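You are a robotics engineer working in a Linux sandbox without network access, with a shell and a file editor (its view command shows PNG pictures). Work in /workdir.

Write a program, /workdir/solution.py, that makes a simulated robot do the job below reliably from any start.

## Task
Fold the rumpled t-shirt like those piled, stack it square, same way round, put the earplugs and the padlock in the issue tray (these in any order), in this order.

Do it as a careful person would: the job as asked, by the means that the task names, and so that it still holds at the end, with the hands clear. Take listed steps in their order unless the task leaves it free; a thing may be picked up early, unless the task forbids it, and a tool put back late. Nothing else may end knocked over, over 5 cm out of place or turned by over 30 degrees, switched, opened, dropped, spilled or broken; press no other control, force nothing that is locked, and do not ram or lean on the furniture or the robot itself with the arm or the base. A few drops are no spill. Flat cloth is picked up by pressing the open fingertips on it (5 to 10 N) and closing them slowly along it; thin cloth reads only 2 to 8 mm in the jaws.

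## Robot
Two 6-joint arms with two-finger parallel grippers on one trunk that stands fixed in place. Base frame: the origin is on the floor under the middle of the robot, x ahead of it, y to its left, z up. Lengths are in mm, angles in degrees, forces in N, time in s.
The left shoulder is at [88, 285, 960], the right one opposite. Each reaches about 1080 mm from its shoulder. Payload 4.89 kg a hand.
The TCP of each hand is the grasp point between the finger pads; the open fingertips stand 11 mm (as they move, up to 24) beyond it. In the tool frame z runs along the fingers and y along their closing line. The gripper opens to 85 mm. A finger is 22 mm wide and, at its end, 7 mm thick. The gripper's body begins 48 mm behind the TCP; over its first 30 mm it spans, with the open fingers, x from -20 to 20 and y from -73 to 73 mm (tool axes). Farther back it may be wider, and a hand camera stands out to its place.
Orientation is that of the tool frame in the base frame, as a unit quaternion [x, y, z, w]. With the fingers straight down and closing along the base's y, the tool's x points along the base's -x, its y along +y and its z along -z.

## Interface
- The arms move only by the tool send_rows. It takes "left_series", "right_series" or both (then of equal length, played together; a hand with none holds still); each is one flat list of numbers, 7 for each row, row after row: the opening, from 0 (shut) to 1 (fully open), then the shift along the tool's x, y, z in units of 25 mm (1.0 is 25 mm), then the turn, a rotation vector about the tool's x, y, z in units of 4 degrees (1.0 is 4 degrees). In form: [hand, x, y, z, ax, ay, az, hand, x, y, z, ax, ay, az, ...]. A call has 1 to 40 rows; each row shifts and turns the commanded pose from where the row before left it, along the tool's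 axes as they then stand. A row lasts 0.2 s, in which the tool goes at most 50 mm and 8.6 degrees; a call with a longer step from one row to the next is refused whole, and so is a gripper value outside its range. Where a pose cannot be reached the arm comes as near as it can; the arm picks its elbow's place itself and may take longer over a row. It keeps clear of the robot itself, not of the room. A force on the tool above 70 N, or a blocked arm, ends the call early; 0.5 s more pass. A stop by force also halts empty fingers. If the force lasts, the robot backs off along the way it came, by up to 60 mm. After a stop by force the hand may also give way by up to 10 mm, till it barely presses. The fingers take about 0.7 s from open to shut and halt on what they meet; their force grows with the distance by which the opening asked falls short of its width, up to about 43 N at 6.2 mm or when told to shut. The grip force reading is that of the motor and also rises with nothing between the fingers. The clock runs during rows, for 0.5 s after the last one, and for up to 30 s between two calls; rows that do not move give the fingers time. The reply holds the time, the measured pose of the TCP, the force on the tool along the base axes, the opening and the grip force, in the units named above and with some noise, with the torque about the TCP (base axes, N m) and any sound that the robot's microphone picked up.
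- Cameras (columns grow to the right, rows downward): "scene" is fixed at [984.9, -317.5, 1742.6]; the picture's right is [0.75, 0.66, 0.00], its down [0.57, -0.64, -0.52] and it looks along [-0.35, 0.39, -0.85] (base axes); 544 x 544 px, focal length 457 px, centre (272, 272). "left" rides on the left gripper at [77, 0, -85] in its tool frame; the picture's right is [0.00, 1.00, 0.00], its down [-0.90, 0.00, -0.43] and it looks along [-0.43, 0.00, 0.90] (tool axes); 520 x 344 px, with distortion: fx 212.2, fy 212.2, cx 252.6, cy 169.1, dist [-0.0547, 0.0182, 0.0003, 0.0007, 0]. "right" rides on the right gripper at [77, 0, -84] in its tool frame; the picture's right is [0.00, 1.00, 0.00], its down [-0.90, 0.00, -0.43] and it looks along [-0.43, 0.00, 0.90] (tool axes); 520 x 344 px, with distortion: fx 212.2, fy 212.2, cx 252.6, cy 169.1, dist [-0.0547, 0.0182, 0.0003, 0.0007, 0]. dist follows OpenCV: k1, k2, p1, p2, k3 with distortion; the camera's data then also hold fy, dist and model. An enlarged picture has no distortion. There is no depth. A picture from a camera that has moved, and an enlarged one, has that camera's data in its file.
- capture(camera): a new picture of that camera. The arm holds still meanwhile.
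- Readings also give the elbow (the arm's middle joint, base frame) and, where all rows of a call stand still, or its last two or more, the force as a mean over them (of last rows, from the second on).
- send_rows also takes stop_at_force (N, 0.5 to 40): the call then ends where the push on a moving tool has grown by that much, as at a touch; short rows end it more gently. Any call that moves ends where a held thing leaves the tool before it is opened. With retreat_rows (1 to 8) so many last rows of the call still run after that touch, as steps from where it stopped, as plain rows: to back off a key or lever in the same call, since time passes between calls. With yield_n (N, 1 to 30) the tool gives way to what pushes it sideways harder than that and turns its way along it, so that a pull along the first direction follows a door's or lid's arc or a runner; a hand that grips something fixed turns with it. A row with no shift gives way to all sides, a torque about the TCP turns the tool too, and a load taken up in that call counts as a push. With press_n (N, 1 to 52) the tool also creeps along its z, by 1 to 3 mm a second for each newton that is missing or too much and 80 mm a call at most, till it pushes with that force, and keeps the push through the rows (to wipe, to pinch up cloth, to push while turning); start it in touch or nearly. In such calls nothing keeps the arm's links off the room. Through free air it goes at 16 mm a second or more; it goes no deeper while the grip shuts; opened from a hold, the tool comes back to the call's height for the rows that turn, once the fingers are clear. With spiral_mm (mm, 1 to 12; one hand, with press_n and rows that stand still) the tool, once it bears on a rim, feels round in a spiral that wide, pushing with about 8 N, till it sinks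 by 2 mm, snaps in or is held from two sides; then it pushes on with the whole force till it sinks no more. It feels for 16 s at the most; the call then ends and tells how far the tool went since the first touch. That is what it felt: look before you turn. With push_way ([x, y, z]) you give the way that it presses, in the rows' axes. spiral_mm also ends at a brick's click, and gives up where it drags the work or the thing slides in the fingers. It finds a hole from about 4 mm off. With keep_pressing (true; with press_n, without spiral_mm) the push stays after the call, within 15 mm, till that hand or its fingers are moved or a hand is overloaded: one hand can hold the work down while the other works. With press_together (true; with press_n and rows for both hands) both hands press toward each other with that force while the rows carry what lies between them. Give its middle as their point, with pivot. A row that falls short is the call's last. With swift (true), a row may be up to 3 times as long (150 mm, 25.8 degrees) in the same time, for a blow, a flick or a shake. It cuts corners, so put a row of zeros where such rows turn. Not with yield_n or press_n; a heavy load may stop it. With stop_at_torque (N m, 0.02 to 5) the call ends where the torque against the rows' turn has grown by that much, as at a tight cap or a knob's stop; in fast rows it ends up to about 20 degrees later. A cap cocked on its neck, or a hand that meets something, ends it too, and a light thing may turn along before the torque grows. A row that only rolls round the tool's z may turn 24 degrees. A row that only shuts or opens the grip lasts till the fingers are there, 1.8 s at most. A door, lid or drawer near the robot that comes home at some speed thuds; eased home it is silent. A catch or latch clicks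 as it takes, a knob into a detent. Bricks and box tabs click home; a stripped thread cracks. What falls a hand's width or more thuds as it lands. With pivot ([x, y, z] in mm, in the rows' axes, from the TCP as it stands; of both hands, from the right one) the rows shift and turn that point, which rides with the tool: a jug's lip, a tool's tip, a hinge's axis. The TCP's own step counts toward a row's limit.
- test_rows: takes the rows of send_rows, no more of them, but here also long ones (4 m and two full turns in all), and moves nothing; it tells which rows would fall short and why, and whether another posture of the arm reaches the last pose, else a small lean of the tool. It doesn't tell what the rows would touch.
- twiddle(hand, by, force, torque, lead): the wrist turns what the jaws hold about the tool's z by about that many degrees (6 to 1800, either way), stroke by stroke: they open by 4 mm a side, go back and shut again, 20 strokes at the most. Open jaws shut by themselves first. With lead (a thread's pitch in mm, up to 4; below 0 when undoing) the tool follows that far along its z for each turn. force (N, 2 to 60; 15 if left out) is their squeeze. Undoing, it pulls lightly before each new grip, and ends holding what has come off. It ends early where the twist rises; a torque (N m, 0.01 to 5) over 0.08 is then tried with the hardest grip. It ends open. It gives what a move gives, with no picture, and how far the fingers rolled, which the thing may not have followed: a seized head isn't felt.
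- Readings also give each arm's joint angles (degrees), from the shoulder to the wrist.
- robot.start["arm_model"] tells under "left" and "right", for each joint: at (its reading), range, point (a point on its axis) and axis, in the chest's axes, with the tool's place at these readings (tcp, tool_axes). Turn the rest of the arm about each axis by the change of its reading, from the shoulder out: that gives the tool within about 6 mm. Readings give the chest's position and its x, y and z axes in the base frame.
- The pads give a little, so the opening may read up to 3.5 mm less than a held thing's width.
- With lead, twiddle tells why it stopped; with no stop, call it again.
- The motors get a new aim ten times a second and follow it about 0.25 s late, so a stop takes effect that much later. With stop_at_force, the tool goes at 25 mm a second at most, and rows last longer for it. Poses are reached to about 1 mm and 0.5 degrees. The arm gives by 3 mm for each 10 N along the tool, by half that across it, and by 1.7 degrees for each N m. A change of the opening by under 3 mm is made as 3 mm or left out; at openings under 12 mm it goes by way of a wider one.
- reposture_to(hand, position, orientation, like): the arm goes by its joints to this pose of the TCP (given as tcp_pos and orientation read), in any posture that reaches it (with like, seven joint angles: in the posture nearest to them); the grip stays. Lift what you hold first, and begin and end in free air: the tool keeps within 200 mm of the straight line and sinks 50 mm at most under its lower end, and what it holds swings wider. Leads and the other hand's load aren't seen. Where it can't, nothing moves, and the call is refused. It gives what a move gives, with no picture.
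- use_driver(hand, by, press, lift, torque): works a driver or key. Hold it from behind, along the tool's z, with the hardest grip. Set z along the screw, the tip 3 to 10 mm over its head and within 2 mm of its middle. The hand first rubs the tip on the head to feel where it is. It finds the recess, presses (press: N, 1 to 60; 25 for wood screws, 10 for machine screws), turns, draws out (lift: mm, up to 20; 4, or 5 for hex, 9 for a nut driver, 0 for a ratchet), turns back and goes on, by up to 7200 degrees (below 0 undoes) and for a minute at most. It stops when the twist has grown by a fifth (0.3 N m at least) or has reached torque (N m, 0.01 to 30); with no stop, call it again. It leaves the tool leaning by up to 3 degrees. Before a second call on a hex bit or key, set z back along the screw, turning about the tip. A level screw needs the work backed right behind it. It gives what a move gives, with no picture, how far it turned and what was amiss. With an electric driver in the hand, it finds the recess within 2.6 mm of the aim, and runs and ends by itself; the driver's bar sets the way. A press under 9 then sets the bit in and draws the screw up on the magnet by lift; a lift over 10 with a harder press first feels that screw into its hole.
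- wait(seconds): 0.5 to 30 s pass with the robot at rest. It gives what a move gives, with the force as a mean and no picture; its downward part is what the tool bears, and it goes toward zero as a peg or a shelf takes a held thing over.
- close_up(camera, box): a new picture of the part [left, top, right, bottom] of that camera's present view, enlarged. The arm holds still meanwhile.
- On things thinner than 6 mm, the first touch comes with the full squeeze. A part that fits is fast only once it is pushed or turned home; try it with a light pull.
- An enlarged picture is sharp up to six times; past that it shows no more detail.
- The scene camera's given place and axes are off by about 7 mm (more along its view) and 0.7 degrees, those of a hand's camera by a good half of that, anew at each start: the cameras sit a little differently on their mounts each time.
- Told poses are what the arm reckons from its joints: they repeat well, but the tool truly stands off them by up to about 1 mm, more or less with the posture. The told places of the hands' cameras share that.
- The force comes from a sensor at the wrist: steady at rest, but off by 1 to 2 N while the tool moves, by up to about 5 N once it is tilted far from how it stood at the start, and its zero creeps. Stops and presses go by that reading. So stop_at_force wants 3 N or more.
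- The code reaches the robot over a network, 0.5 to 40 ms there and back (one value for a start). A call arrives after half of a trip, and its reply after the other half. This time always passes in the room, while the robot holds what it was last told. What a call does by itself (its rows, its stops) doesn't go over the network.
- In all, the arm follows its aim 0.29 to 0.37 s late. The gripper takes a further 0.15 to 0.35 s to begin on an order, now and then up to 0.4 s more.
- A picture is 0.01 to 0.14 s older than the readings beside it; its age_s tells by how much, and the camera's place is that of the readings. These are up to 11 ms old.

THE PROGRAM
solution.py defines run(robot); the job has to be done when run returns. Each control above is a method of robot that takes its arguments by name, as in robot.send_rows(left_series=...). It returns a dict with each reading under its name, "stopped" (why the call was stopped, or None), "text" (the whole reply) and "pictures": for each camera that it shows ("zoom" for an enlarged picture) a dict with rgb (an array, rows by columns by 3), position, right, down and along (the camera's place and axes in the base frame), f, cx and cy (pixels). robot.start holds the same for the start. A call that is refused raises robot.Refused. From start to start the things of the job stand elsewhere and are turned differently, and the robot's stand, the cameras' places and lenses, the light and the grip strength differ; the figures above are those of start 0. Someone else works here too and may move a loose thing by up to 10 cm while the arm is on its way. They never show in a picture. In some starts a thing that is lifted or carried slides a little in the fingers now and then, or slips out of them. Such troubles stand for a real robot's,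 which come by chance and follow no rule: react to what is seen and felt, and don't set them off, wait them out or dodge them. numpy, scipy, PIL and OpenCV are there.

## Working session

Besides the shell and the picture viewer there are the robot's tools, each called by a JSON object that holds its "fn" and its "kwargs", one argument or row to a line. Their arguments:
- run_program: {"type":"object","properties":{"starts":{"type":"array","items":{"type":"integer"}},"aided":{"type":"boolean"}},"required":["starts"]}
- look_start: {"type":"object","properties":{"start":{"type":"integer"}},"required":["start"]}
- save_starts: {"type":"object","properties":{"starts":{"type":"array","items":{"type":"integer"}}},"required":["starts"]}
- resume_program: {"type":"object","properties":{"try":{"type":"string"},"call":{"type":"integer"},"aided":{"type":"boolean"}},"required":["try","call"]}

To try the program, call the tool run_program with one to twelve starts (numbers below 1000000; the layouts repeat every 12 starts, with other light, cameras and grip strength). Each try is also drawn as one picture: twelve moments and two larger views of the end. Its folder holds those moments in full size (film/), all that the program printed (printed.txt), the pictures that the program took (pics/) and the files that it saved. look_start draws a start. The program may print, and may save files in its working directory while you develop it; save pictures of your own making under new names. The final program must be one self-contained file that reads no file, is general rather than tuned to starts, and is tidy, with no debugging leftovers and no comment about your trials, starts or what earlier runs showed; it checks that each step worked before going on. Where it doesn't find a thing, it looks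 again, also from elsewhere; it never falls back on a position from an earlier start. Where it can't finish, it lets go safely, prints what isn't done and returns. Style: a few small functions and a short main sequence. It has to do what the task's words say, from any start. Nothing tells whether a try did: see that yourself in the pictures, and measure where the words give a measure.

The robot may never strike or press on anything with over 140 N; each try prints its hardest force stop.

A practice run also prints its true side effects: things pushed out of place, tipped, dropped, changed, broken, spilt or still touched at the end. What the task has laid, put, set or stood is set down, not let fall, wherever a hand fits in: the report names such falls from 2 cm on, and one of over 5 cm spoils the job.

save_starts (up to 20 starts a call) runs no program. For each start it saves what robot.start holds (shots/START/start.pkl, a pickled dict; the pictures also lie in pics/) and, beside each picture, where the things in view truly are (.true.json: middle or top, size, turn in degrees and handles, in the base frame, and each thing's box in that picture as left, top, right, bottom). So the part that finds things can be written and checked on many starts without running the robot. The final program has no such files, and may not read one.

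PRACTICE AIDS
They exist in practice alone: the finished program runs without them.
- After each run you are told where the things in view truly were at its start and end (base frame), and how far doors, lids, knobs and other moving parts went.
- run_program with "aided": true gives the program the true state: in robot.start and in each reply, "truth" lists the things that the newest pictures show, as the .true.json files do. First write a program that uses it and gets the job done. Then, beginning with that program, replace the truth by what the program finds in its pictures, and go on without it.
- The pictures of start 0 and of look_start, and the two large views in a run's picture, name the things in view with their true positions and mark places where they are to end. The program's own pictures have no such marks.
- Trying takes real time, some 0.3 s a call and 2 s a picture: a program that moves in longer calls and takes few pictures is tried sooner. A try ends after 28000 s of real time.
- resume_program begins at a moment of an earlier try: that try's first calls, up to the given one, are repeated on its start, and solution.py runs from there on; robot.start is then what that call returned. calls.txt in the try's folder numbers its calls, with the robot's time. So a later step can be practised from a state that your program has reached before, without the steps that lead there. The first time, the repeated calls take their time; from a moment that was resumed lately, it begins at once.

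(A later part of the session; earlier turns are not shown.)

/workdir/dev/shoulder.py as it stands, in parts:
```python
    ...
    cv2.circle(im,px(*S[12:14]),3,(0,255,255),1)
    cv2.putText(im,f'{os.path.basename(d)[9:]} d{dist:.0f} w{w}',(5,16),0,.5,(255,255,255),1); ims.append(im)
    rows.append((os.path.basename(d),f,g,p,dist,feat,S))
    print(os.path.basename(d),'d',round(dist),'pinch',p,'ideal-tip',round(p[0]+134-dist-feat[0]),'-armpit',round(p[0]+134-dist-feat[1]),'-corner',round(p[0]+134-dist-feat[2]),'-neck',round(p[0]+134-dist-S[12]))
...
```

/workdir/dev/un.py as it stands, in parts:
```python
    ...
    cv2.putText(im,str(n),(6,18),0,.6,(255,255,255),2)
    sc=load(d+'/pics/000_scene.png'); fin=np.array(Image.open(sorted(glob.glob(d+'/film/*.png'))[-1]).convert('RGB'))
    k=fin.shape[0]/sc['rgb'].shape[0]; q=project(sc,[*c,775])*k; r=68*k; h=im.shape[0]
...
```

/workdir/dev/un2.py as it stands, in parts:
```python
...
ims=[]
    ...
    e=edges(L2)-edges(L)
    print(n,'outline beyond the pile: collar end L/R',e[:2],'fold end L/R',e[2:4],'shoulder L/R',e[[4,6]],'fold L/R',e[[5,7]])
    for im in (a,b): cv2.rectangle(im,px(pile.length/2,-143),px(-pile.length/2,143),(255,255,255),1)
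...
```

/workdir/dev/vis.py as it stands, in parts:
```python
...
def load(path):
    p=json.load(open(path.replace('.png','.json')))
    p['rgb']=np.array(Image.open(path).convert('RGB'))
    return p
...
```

{"fn": "run_program", "kwargs": {
  "starts": [180,181,182,183,184,185,186,187,188,189,190,191],
  "aided": false
}}

```text
start 180: the program ran to its end; ended at 538 s after 303 calls; force stops 0; side effects: none; picture: runs/035_start180/film.png
truly, at the start (base frame, mm): rumpled orange t-shirt middle [859.0, 139.0, 759.0], its own corners (two of the hem, then the upper outer ends) [[758.0, 264.0, 743.0], [861.0, 79.0, 755.0], [821.0, 199.0, 741.0], [827.0, 369.0, 741.0]], the middle of its top edge [894.0, 227.0, 742.0], 26% lying open; earplugs middle [666.0, -253.0, 751.0], turned -71.0 degrees; issue tray top [812.0, 546.0, 744.0], turned -70.0 degrees; padlock middle [685.0, -85.0, 750.0], turned 17.0 degrees; folded orange t-shirt middle [934.0, -356.0, 769.0], turned -81.0 degrees; folded orange t-shirt middle [950.0, -352.0, 749.0], turned -84.0 degrees
truly, at the end (base frame, mm): rumpled orange t-shirt middle [909.0, -365.0, 789.0], its own corners (two of the hem, then the upper outer ends) [[1006.0, -290.0, 788.0], [1031.0, -382.0, 787.0], [981.0, -288.0, 790.0], [996.0, -402.0, 792.0]], the middle of its top edge [1101.0, -349.0, 781.0], 31% lying open; earplugs middle [847.0, 574.0, 755.0], turned -71.0 degrees; issue tray top [811.0, 553.0, 744.0], turned -70.0 degrees; padlock middle [754.0, 562.0, 754.0], turned 20.0 degrees

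start 181: the program ran to its end; ended at 561 s after 308 calls; force stops 0; side effects: none; picture: runs/035_start181/film.png
truly, at the start (base frame, mm): rumpled orange t-shirt middle [867.0, 0.0, 759.0], its own corners (two of the hem, then the upper outer ends) [[783.0, 136.0, 743.0], [863.0, -60.0, 755.0], [837.0, 64.0, 741.0], [865.0, 232.0, 741.0]], the middle of its top edge [913.0, 83.0, 742.0], 25% lying open; earplugs middle [752.0, -313.0, 751.0], turned -88.0 degrees; issue tray top [941.0, 336.0, 744.0], turned -92.0 degrees; padlock middle [712.0, -486.0, 750.0], turned -170.0 degrees
truly, at the end (base frame, mm): rumpled orange t-shirt middle [946.0, -505.0, 791.0], its own corners (two of the hem, then the upper outer ends) [[1049.0, -476.0, 789.0], [1069.0, -518.0, 786.0], [1020.0, -441.0, 792.0], [1024.0, -524.0, 791.0]], the middle of its top edge [1130.0, -478.0, 781.0], 29% lying open; earplugs middle [988.0, 327.0, 755.0], turned -93.0 degrees; issue tray top [940.0, 333.0, 744.0], turned -92.0 degrees; padlock middle [897.0, 314.0, 754.0], turned 178.0 degrees
Trying again: stopped in row 9 (right hand): the held thing left the tool; the commanded pose is now the measured one

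start 182: the program ran to its end; ended at 548 s after 300 calls; force stops 0; side effects: none; picture: runs/035_start182/film.png
truly, at the start (base frame, mm): rumpled orange t-shirt middle [821.0, 0.0, 759.0], its own corners (two of the hem, then the upper outer ends) [[756.0, 146.0, 743.0], [808.0, -59.0, 755.0], [800.0, 68.0, 741.0], [850.0, 230.0, 741.0]], the middle of its top edge [877.0, 75.0, 742.0], 26% lying open; earplugs middle [664.0, -359.0, 751.0], turned -95.0 degrees; issue tray top [810.0, 367.0, 744.0], turned -57.0 degrees; padlock middle [679.0, -541.0, 750.0], turned -178.0 degrees
truly, at the end (base frame, mm): rumpled orange t-shirt middle [907.0, -484.0, 789.0], its own corners (two of the hem, then the upper outer ends) [[1032.0, -451.0, 788.0], [1022.0, -551.0, 787.0], [1002.0, -439.0, 789.0], [969.0, -535.0, 790.0]], the middle of its top edge [1095.0, -510.0, 781.0], 30% lying open; earplugs middle [848.0, 391.0, 755.0], turned -56.0 degrees; issue tray top [813.0, 368.0, 744.0], turned -57.0 degrees; padlock middle [783.0, 334.0, 754.0], turned -147.0 degrees

start 183: the program ran to its end; ended at 532 s after 310 calls; force stops 0; side effects: none; picture: runs/035_start183/film.png
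truly, at the start (base frame, mm): rumpled orange t-shirt middle [771.0, 103.0, 759.0], its own corners (two of the hem, then the upper outer ends) [[691.0, 241.0, 743.0], [764.0, 43.0, 755.0], [743.0, 168.0, 741.0], [776.0, 335.0, 741.0]], the middle of its top edge [819.0, 184.0, 742.0], 26% lying open; earplugs middle [630.0, -181.0, 751.0], turned -77.0 degrees; issue tray top [852.0, 445.0, 744.0], turned -107.0 degrees; padlock middle [636.0, -393.0, 750.0], turned -179.0 degrees; folded orange t-shirt middle [925.0, -392.0, 769.0], turned -86.0 degrees
truly, at the end (base frame, mm): rumpled orange t-shirt middle [904.0, -398.0, 789.0], its own corners (two of the hem, then the upper outer ends) [[1003.0, -329.0, 788.0], [1025.0, -433.0, 787.0], [980.0, -324.0, 791.0], [985.0, -416.0, 789.0]], the middle of its top edge [1104.0, -376.0, 781.0], 31% lying open; earplugs middle [899.0, 433.0, 755.0], turned -106.0 degrees; issue tray top [851.0, 445.0, 744.0], turned -106.0 degrees; padlock middle [809.0, 449.0, 754.0], turned 163.0 degrees
Trying again: the right hand holds nothing

start 184: the program ran to its end; ended at 530 s after 301 calls; force stops 0; side effects: none; picture: runs/035_start184/film.png
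truly, at the start (base frame, mm): rumpled orange t-shirt middle [777.0, -17.0, 759.0], its own corners (two of the hem, then the upper outer ends) [[667.0, 100.0, 743.0], [784.0, -77.0, 755.0], [735.0, 40.0, 741.0], [729.0, 210.0, 741.0]], the middle of its top edge [805.0, 73.0, 742.0], 26% lying open; earplugs middle [643.0, -306.0, 751.0], turned -99.0 degrees; issue tray top [751.0, 359.0, 744.0], turned -60.0 degrees; padlock middle [640.0, -533.0, 750.0], turned -169.0 degrees; issue tray middle [751.0, 359.0, 757.0], turned -60.0 degrees
truly, at the end (base frame, mm): rumpled orange t-shirt middle [877.0, -535.0, 791.0], its own corners (two of the hem, then the upper outer ends) [[986.0, -426.0, 788.0], [983.0, -555.0, 788.0], [958.0, -454.0, 798.0], [952.0, -552.0, 790.0]], the middle of its top edge [1061.0, -473.0, 781.0], 30% lying open; earplugs middle [787.0, 386.0, 755.0], turned -60.0 degrees; issue tray top [751.0, 359.0, 744.0], turned -60.0 degrees; padlock middle [716.0, 330.0, 754.0], turned -149.0 degrees

start 185: the program ran to its end; ended at 593 s after 317 calls; force stops 0; side effects: none; picture: runs/035_start185/film.png
truly, at the start (base frame, mm): rumpled orange t-shirt middle [726.0, 194.0, 759.0], its own corners (two of the hem, then the upper outer ends) [[620.0, 313.0, 743.0], [732.0, 133.0, 755.0], [686.0, 252.0, 741.0], [685.0, 422.0, 741.0]], the middle of its top edge [757.0, 283.0, 742.0], 26% lying open; earplugs middle [621.0, -187.0, 751.0], turned -90.0 degrees; issue tray top [769.0, 557.0, 744.0], turned -72.0 degrees; padlock middle [619.0, -295.0, 750.0], turned -178.0 degrees; issue tray middle [769.0, 557.0, 757.0], turned -72.0 degrees
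truly, at the end (base frame, mm): rumpled orange t-shirt middle [839.0, -277.0, 790.0], its own corners (two of the hem, then the upper outer ends) [[960.0, -223.0, 788.0], [962.0, -290.0, 785.0], [913.0, -203.0, 792.0], [912.0, -323.0, 795.0]], the middle of its top edge [1025.0, -269.0, 781.0], 29% lying open; earplugs middle [810.0, 569.0, 755.0], turned -72.0 degrees; issue tray top [766.0, 555.0, 744.0], turned -72.0 degrees; padlock middle [728.0, 526.0, 754.0], turned -162.0 degrees

start 186: the program ran to its end; ended at 549 s after 311 calls; force stops 0; side effects: none; picture: runs/035_start186/film.png
truly, at the start (base frame, mm): rumpled orange t-shirt middle [846.0, 115.0, 759.0], its own corners (two of the hem, then the upper outer ends) [[754.0, 246.0, 743.0], [844.0, 54.0, 755.0], [812.0, 177.0, 741.0], [830.0, 346.0, 741.0]], the middle of its top edge [886.0, 200.0, 742.0], 26% lying open; earplugs middle [697.0, -318.0, 751.0], turned -79.0 degrees; issue tray top [881.0, 445.0, 744.0], turned -83.0 degrees; padlock middle [707.0, -433.0, 750.0], turned 176.0 degrees
truly, at the end (base frame, mm): rumpled orange t-shirt middle [956.0, -388.0, 791.0], its own corners (two of the hem, then the upper outer ends) [[1076.0, -365.0, 794.0], [1077.0, -442.0, 786.0], [1041.0, -332.0, 793.0], [1032.0, -426.0, 798.0]], the middle of its top edge [1141.0, -393.0, 781.0], 29% lying open; earplugs middle [923.0, 466.0, 755.0], turned -84.0 degrees; issue tray top [874.0, 450.0, 744.0], turned -84.0 degrees; padlock middle [836.0, 438.0, 754.0], turned -174.0 degrees
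Trying again: the right hand holds nothing

start 187: the program ran to its end; ended at 521 s after 297 calls; force stops 0; side effects: none; picture: runs/035_start187/film.png
truly, at the start (base frame, mm): rumpled orange t-shirt middle [792.0, 136.0, 759.0], its own corners (two of the hem, then the upper outer ends) [[678.0, 249.0, 743.0], [802.0, 76.0, 755.0], [748.0, 191.0, 741.0], [736.0, 361.0, 741.0]], the middle of its top edge [817.0, 227.0, 742.0], 25% lying open; earplugs middle [675.0, -257.0, 751.0], turned 127.0 degrees; issue tray top [770.0, 555.0, 744.0], turned -90.0 degrees; padlock middle [686.0, -355.0, 750.0], turned -174.0 degrees; folded orange t-shirt middle [922.0, -350.0, 769.0], turned -87.0 degrees; issue tray middle [770.0, 555.0, 757.0], turned -90.0 degrees; folded orange t-shirt middle [939.0, -354.0, 749.0], turned -89.0 degrees
truly, at the end (base frame, mm): rumpled orange t-shirt middle [907.0, -355.0, 790.0], its own corners (two of the hem, then the upper outer ends) [[1015.0, -292.0, 788.0], [1035.0, -393.0, 787.0], [983.0, -279.0, 790.0], [990.0, -394.0, 791.0]], the middle of its top edge [1094.0, -335.0, 781.0], 29% lying open; earplugs middle [812.0, 560.0, 755.0], turned 90.0 degrees; issue tray top [769.0, 556.0, 744.0], turned -90.0 degrees; padlock middle [723.0, 545.0, 754.0], turned 180.0 degrees
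Trying again: stopped in row 5 (right hand): the held thing left the tool; the commanded pose is now the measured one

start 188: the program ran to its end; ended at 735 s after 454 calls; force stops 0; side effects: none; picture: runs/035_start188/film.png
truly, at the start (base frame, mm): rumpled orange t-shirt middle [728.0, 80.0, 759.0], its own corners (two of the hem, then the upper outer ends) [[628.0, 205.0, 743.0], [730.0, 20.0, 755.0], [690.0, 140.0, 741.0], [698.0, 311.0, 741.0]], the middle of its top edge [763.0, 168.0, 742.0], 25% lying open; earplugs middle [663.0, -265.0, 751.0], turned -82.0 degrees; issue tray top [820.0, 431.0, 744.0], turned -93.0 degrees; padlock middle [632.0, -387.0, 750.0], turned -178.0 degrees; folded orange t-shirt middle [897.0, -380.0, 769.0], turned -91.0 degrees; folded orange t-shirt middle [914.0, -390.0, 749.0], turned -94.0 degrees
truly, at the end (base frame, mm): rumpled orange t-shirt middle [885.0, -371.0, 791.0], its own corners (two of the hem, then the upper outer ends) [[997.0, -309.0, 789.0], [974.0, -398.0, 793.0], [986.0, -294.0, 799.0], [955.0, -400.0, 796.0]], the middle of its top edge [1071.0, -362.0, 781.0], 30% lying open; earplugs middle [862.0, 444.0, 755.0], turned -94.0 degrees; issue tray top [817.0, 431.0, 744.0], turned -94.0 degrees; padlock middle [771.0, 431.0, 754.0], turned 176.0 degrees
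Trying again: the earplugs cannot be seen
Trying again: the earplugs cannot be seen

start 189: the program ran to its end; ended at 592 s after 320 calls; force stops 0; side effects: none; picture: runs/035_start189/film.png
truly, at the start (base frame, mm): rumpled orange t-shirt middle [886.0, 98.0, 759.0], its own corners (two of the hem, then the upper outer ends) [[816.0, 242.0, 743.0], [876.0, 39.0, 755.0], [863.0, 165.0, 741.0], [908.0, 330.0, 741.0]], the middle of its top edge [940.0, 176.0, 742.0], 25% lying open; earplugs middle [723.0, -282.0, 751.0], turned -74.0 degrees; issue tray top [895.0, 442.0, 744.0], turned -113.0 degrees; padlock middle [725.0, -446.0, 750.0], turned -173.0 degrees
truly, at the end (base frame, mm): rumpled orange t-shirt middle [968.0, -395.0, 790.0], its own corners (two of the hem, then the upper outer ends) [[1065.0, -275.0, 789.0], [1064.0, -405.0, 787.0], [1059.0, -311.0, 794.0], [1037.0, -418.0, 795.0]], the middle of its top edge [1157.0, -365.0, 781.0], 30% lying open; earplugs middle [930.0, 436.0, 755.0], turned -112.0 degrees; issue tray top [894.0, 442.0, 744.0], turned -113.0 degrees; padlock middle [839.0, 451.0, 754.0], turned 158.0 degrees
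Trying again: the right hand holds nothing

start 190: the program ran to its end; ended at 529 s after 301 calls; force stops 0; side effects: none; picture: runs/035_start190/film.png
truly, at the start (base frame, mm): rumpled orange t-shirt middle [855.0, 205.0, 759.0], its own corners (two of the hem, then the upper outer ends) [[749.0, 325.0, 743.0], [860.0, 144.0, 755.0], [815.0, 263.0, 741.0], [814.0, 433.0, 741.0]], the middle of its top edge [887.0, 294.0, 742.0], 26% lying open; earplugs middle [745.0, -109.0, 751.0], turned -113.0 degrees; issue tray top [832.0, 600.0, 744.0], turned -64.0 degrees; padlock middle [762.0, -294.0, 750.0], turned 169.0 degrees
truly, at the end (base frame, mm): rumpled orange t-shirt middle [1057.0, -285.0, 790.0], its own corners (two of the hem, then the upper outer ends) [[1161.0, -222.0, 788.0], [1180.0, -312.0, 787.0], [1141.0, -226.0, 790.0], [1140.0, -312.0, 791.0]], the middle of its top edge [1250.0, -278.0, 781.0], 30% lying open; earplugs middle [871.0, 614.0, 755.0], turned -65.0 degrees; issue tray top [830.0, 600.0, 744.0], turned -65.0 degrees; padlock middle [796.0, 562.0, 754.0], turned -155.0 degrees

start 191: the program ran to its end; ended at 526 s after 296 calls; force stops 0; side effects: none; picture: runs/035_start191/film.png
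truly, at the start (base frame, mm): rumpled orange t-shirt middle [774.0, -9.0, 759.0], its own corners (two of the hem, then the upper outer ends) [[655.0, 98.0, 743.0], [787.0, -68.0, 755.0], [727.0, 44.0, 741.0], [706.0, 213.0, 741.0]], the middle of its top edge [795.0, 84.0, 742.0], 26% lying open; earplugs middle [649.0, -249.0, 751.0], turned 115.0 degrees; issue tray top [721.0, 385.0, 744.0], turned -57.0 degrees; padlock middle [628.0, -511.0, 750.0], turned 164.0 degrees; issue tray middle [721.0, 385.0, 757.0], turned -57.0 degrees
truly, at the end (base frame, mm): rumpled orange t-shirt middle [897.0, -523.0, 789.0], its own corners (two of the hem, then the upper outer ends) [[986.0, -458.0, 788.0], [1012.0, -543.0, 788.0], [963.0, -457.0, 790.0], [990.0, -541.0, 790.0]], the middle of its top edge [1085.0, -481.0, 781.0], 31% lying open; earplugs middle [763.0, 411.0, 755.0], turned 124.0 degrees; issue tray top [724.0, 390.0, 744.0], turned -57.0 degrees; padlock middle [694.0, 349.0, 754.0], turned -147.0 degrees
```

```bash
cd /workdir; python3 - <<'E'
s=open('dev/un.py').read()
a=s.index("    sc=load("); b=s.index("    print(n,")
s=s[:a]+"    ims.append(im)\n"+s[b:]
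open('dev/un.py','w').write(s)
E
python3 dev/un.py 035 4 - 1.15 && cp pics/t.png pics/u1.png; python3 dev/un2.py 035 180,181,182,183,184,185 && cp pics/t.png pics/u2.png;  python3 dev/un2.py 035 186,187,188,189,190,191 && cp pics/t.png pics/u3.png
```

```text
180 pile at start [ 928. -360.] 9.5 356 289 | stack at end [ 924. -360.] 8.5 381 300
181 pile at start [ 947. -513.] 0.0 364 292 | stack at end [ 969. -505.] 3.4 390 296
182 pile at start [ 928. -491.] -7.9 364 295 | stack at end [ 925. -492.] -10.1 391 295
183 pile at start [ 917. -394.] 3.2 358 287 | stack at end [ 921. -393.] 4.8 393 291
184 pile at start [ 890. -519.] 11.8 355 287 | stack at end [ 892. -529.] 14.1 387 302
185 pile at start [ 851. -293.] -1.6 361 297 | stack at end [ 851. -276.] 3.6 376 306
186 pile at start [ 971. -400.] -3.4 366 297 | stack at end [ 974. -388.] -3.5 384 292
187 pile at start [ 918. -346.] 4.4 357 289 | stack at end [ 922. -349.] 8.2 376 294
180 outline beyond the pile: collar end L/R [2. 9.] fold end L/R [3. 3.] shoulder L/R [22. 24.] fold L/R [ 6. 14.]
181 outline beyond the pile: collar end L/R [ 15. -10.] fold end L/R [ 2. -2.] shoulder L/R [ 7. 12.] fold L/R [ 2. -6.]
182 outline beyond the pile: collar end L/R [4. 6.] fold end L/R [6. 2.] shoulder L/R [24. 22.] fold L/R [2. 6.]
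183 outline beyond the pile: collar end L/R [ 6. -4.] fold end L/R [ 5. -7.] shoulder L/R [20. 20.] fold L/R [14. 12.]
184 outline beyond the pile: collar end L/R [-2. 10.] fold end L/R [ 0. 12.] shoulder L/R [16. 20.] fold L/R [ 4. 18.]
185 outline beyond the pile: collar end L/R [14. -5.] fold end L/R [6. 2.] shoulder L/R [-2.  4.] fold L/R [22. 16.]
186 outline beyond the pile: collar end L/R [4. 0.] fold end L/R [14. -8.] shoulder L/R [10. -6.] fold L/R [10. 20.]
187 outline beyond the pile: collar end L/R [ 4. 12.] fold end L/R [0. 4.] shoulder L/R [10. 16.] fold L/R [0. 8.]
188 outline beyond the pile: collar end L/R [16. -2.] fold end L/R [ 0. 10.] shoulder L/R [-8. 14.] fold L/R [14. 24.]
189 outline beyond the pile: collar end L/R [ 0. 17.] fold end L/R [ 0. 14.] shoulder L/R [-4. 12.] fold L/R [14. 20.]
190 outline beyond the pile: collar end L/R [6. 0.] fold end L/R [ 6. -2.] shoulder L/R [14. 22.] fold L/R [12. 10.]
191 outline beyond the pile: collar end L/R [ 0. 10.] fold end L/R [2. 6.] shoulder L/R [25. 16.] fold L/R [10. 15.]Traceback (most recent call last):
  File "/workdir/dev/un.py", line 16, in <module>
    c=box.centre; u=S.way(box.yaw); v=np.array([u[1],-u[0]])
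      ^^^^^^^^^^
AttributeError: 'NoneType' object has no attribute 'centre'
```

View /workdir/pics/u1.png

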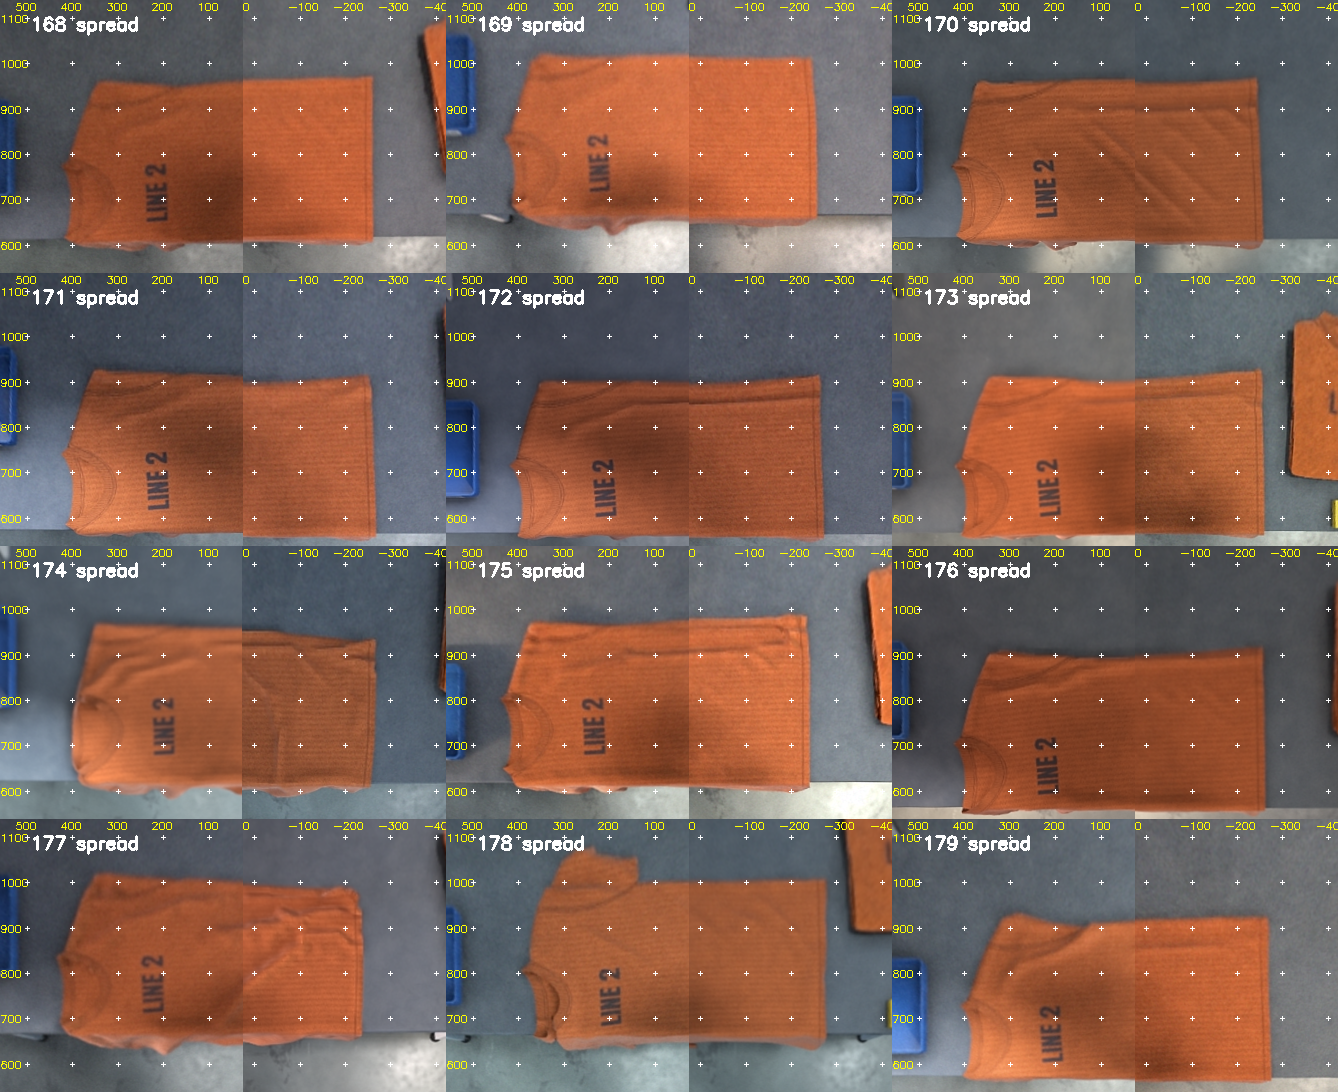

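View /workdir/pics/u2.png

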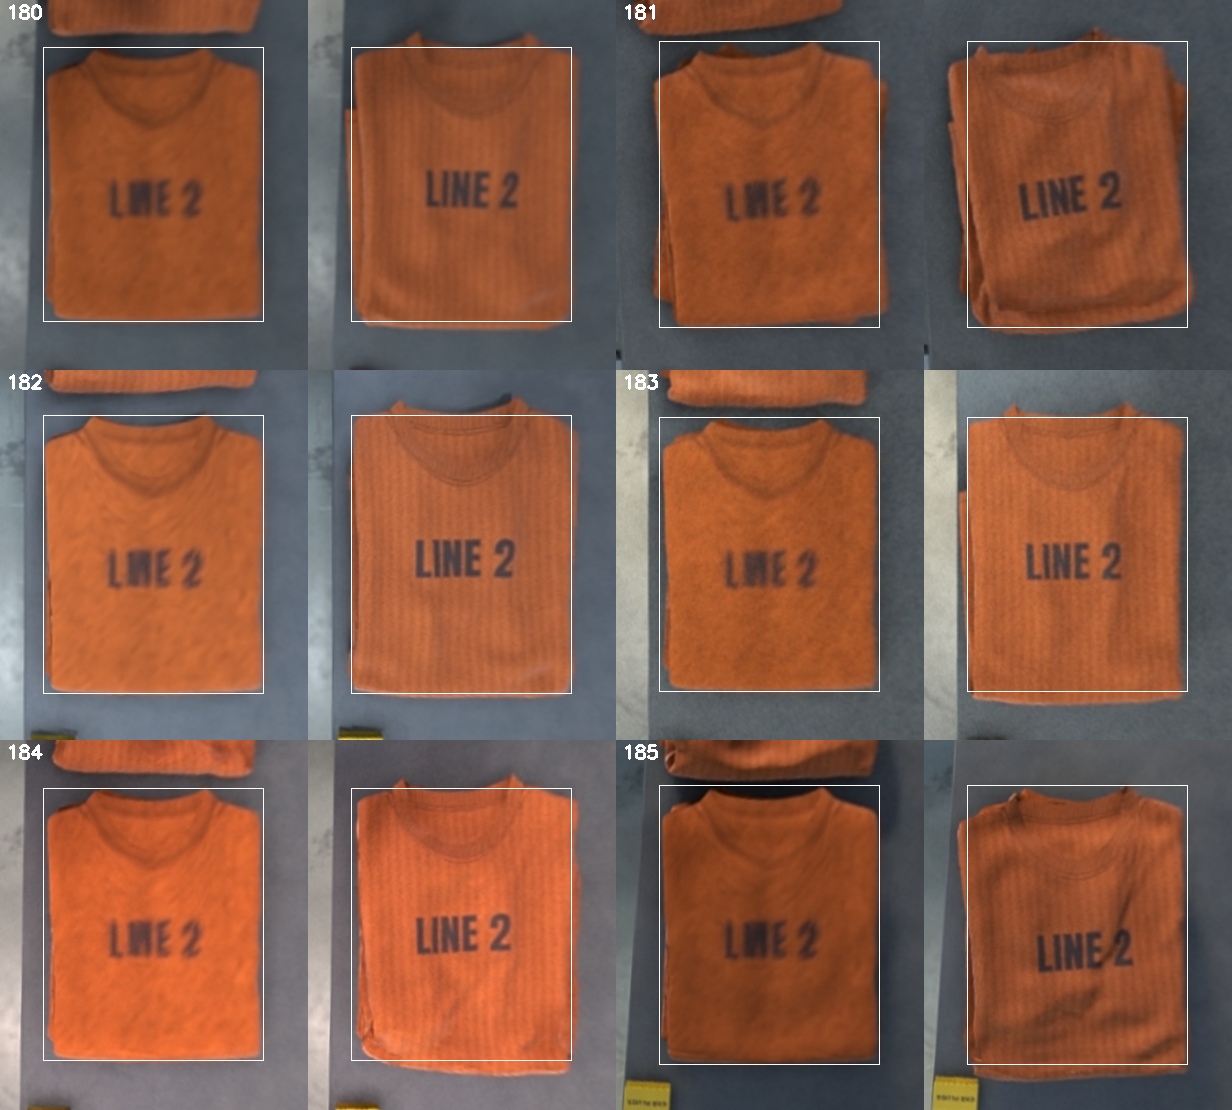

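View /workdir/pics/u3.png

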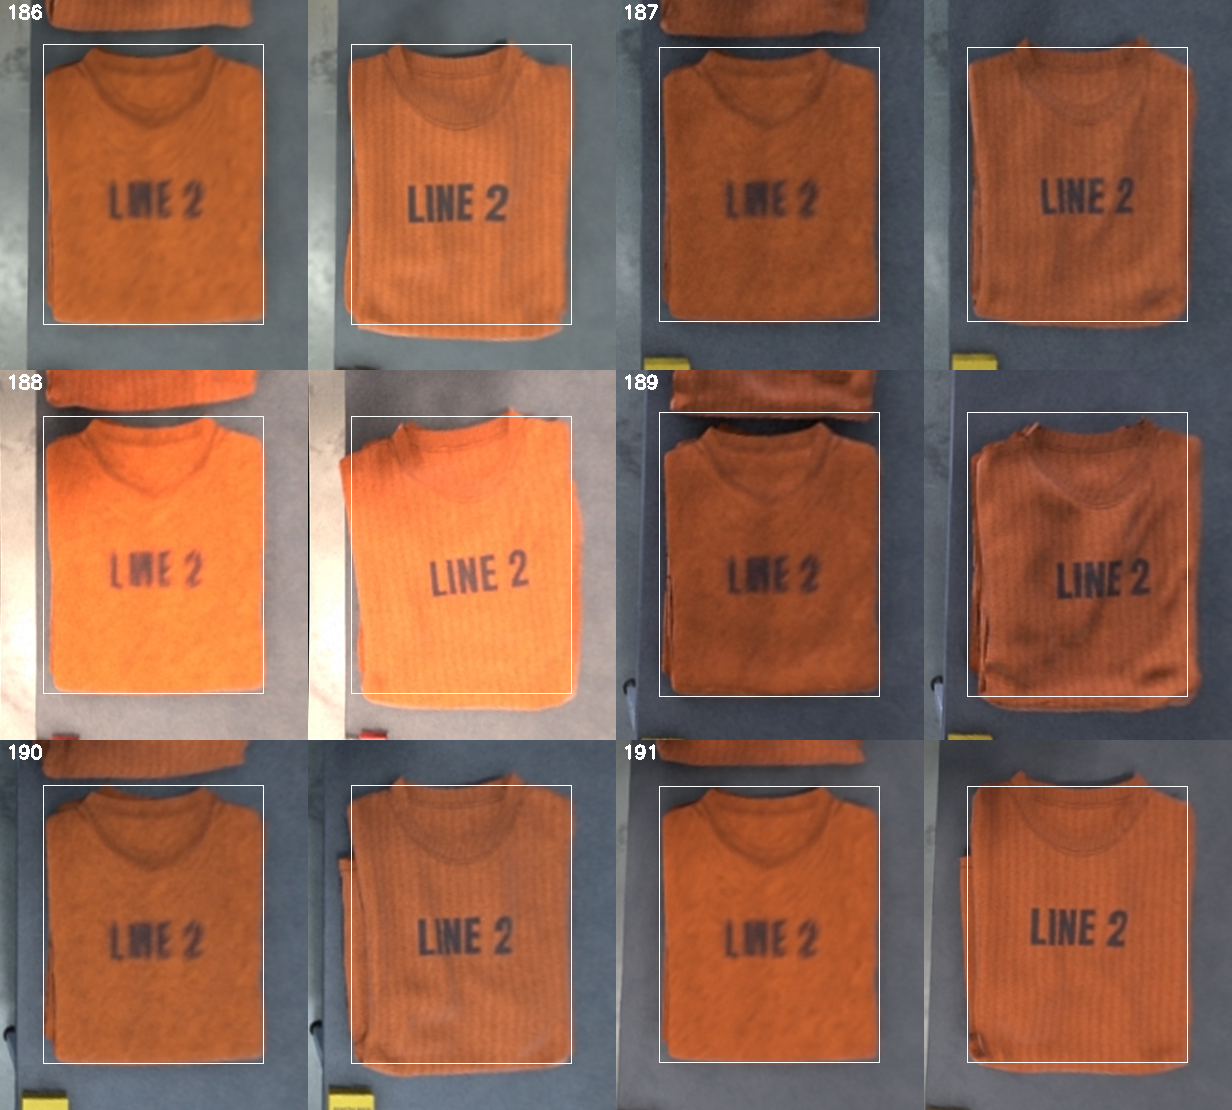

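```bash
cd /workdir && ls && cat dev/un.py && ls runs 2>/dev/null | tail -5; cmp solution.py /tmp/solution_035.py && echo same
```

```text
__pycache__
build.sh
dev
pics
runs
shots
solution.py
src
start0
import sys,glob,os,re; sys.path.insert(0,'/workdir/dev')
from vis import *
import importlib.util
spec=importlib.util.spec_from_file_location('sol','/tmp/solution_033.py'); S=importlib.util.module_from_spec(spec); spec.loader.exec_module(S)
# usage: un.py run cols [starts|-]: last right-hand picture laid onto the stack's top, and the last scene frame enlarged
run,cols=sys.argv[1],int(sys.argv[2]); only=[int(i) for i in sys.argv[3].split(',')] if len(sys.argv)>3 and sys.argv[3]!='-' else None
s=float(sys.argv[4]) if len(sys.argv)>4 else 1.3
def arr(p): return {k:(np.array(v,float) if isinstance(v,list) else v) for k,v in p.items()}
ims=[]
for d in sorted(glob.glob(f'/workdir/runs/{run}_*'),key=lambda p:int(re.findall(r'\d+',p)[-1])):
    n=int(re.findall(r'\d+',d)[-1])
    if only and n not in only: continue
    R=sorted(glob.glob(d+'/pics/*right.png')); Lf=sorted(glob.glob(d+'/pics/*left.png'))
    p=arr(load(R[-1])); first=[arr(load(Lf[1])),arr(load(R[1]))]
    home=S.find_pile(first); box=S.find_pile([p],home,True,786)
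    c=box.centre; u=S.way(box.yaw); v=np.array([u[1],-u[0]])
    A,B=np.meshgrid(np.arange(240,-240,-s),np.arange(-200,200,s),indexing='ij'); W=c+A[...,None]*u+B[...,None]*v
    uv=np.nan_to_num(project(p,np.dstack([W,np.full_like(A,786)])),nan=-9).astype(np.float32)
    im=np.ascontiguousarray(cv2.remap(p['rgb'],uv[...,0]-.5,uv[...,1]-.5,cv2.INTER_CUBIC))
    px=lambda al,ac:(int((ac+200)/s),int((240-al)/s))
    cv2.rectangle(im,px(186,-143),px(-186,143),(255,255,255),1)
    cv2.putText(im,str(n),(6,18),0,.6,(255,255,255),2)
    ims.append(im)
    print(n,'pile at start',np.round(home.centre),round(home.yaw,1),round(home.length),round(home.width),'| stack at end',np.round(box.centre),round(box.yaw,1),round(box.length),round(box.width))
sheet(ims,cols,'/workdir/pics/t.png',1)
035_start187
035_start188
035_start189
035_start190
035_start191
same
```

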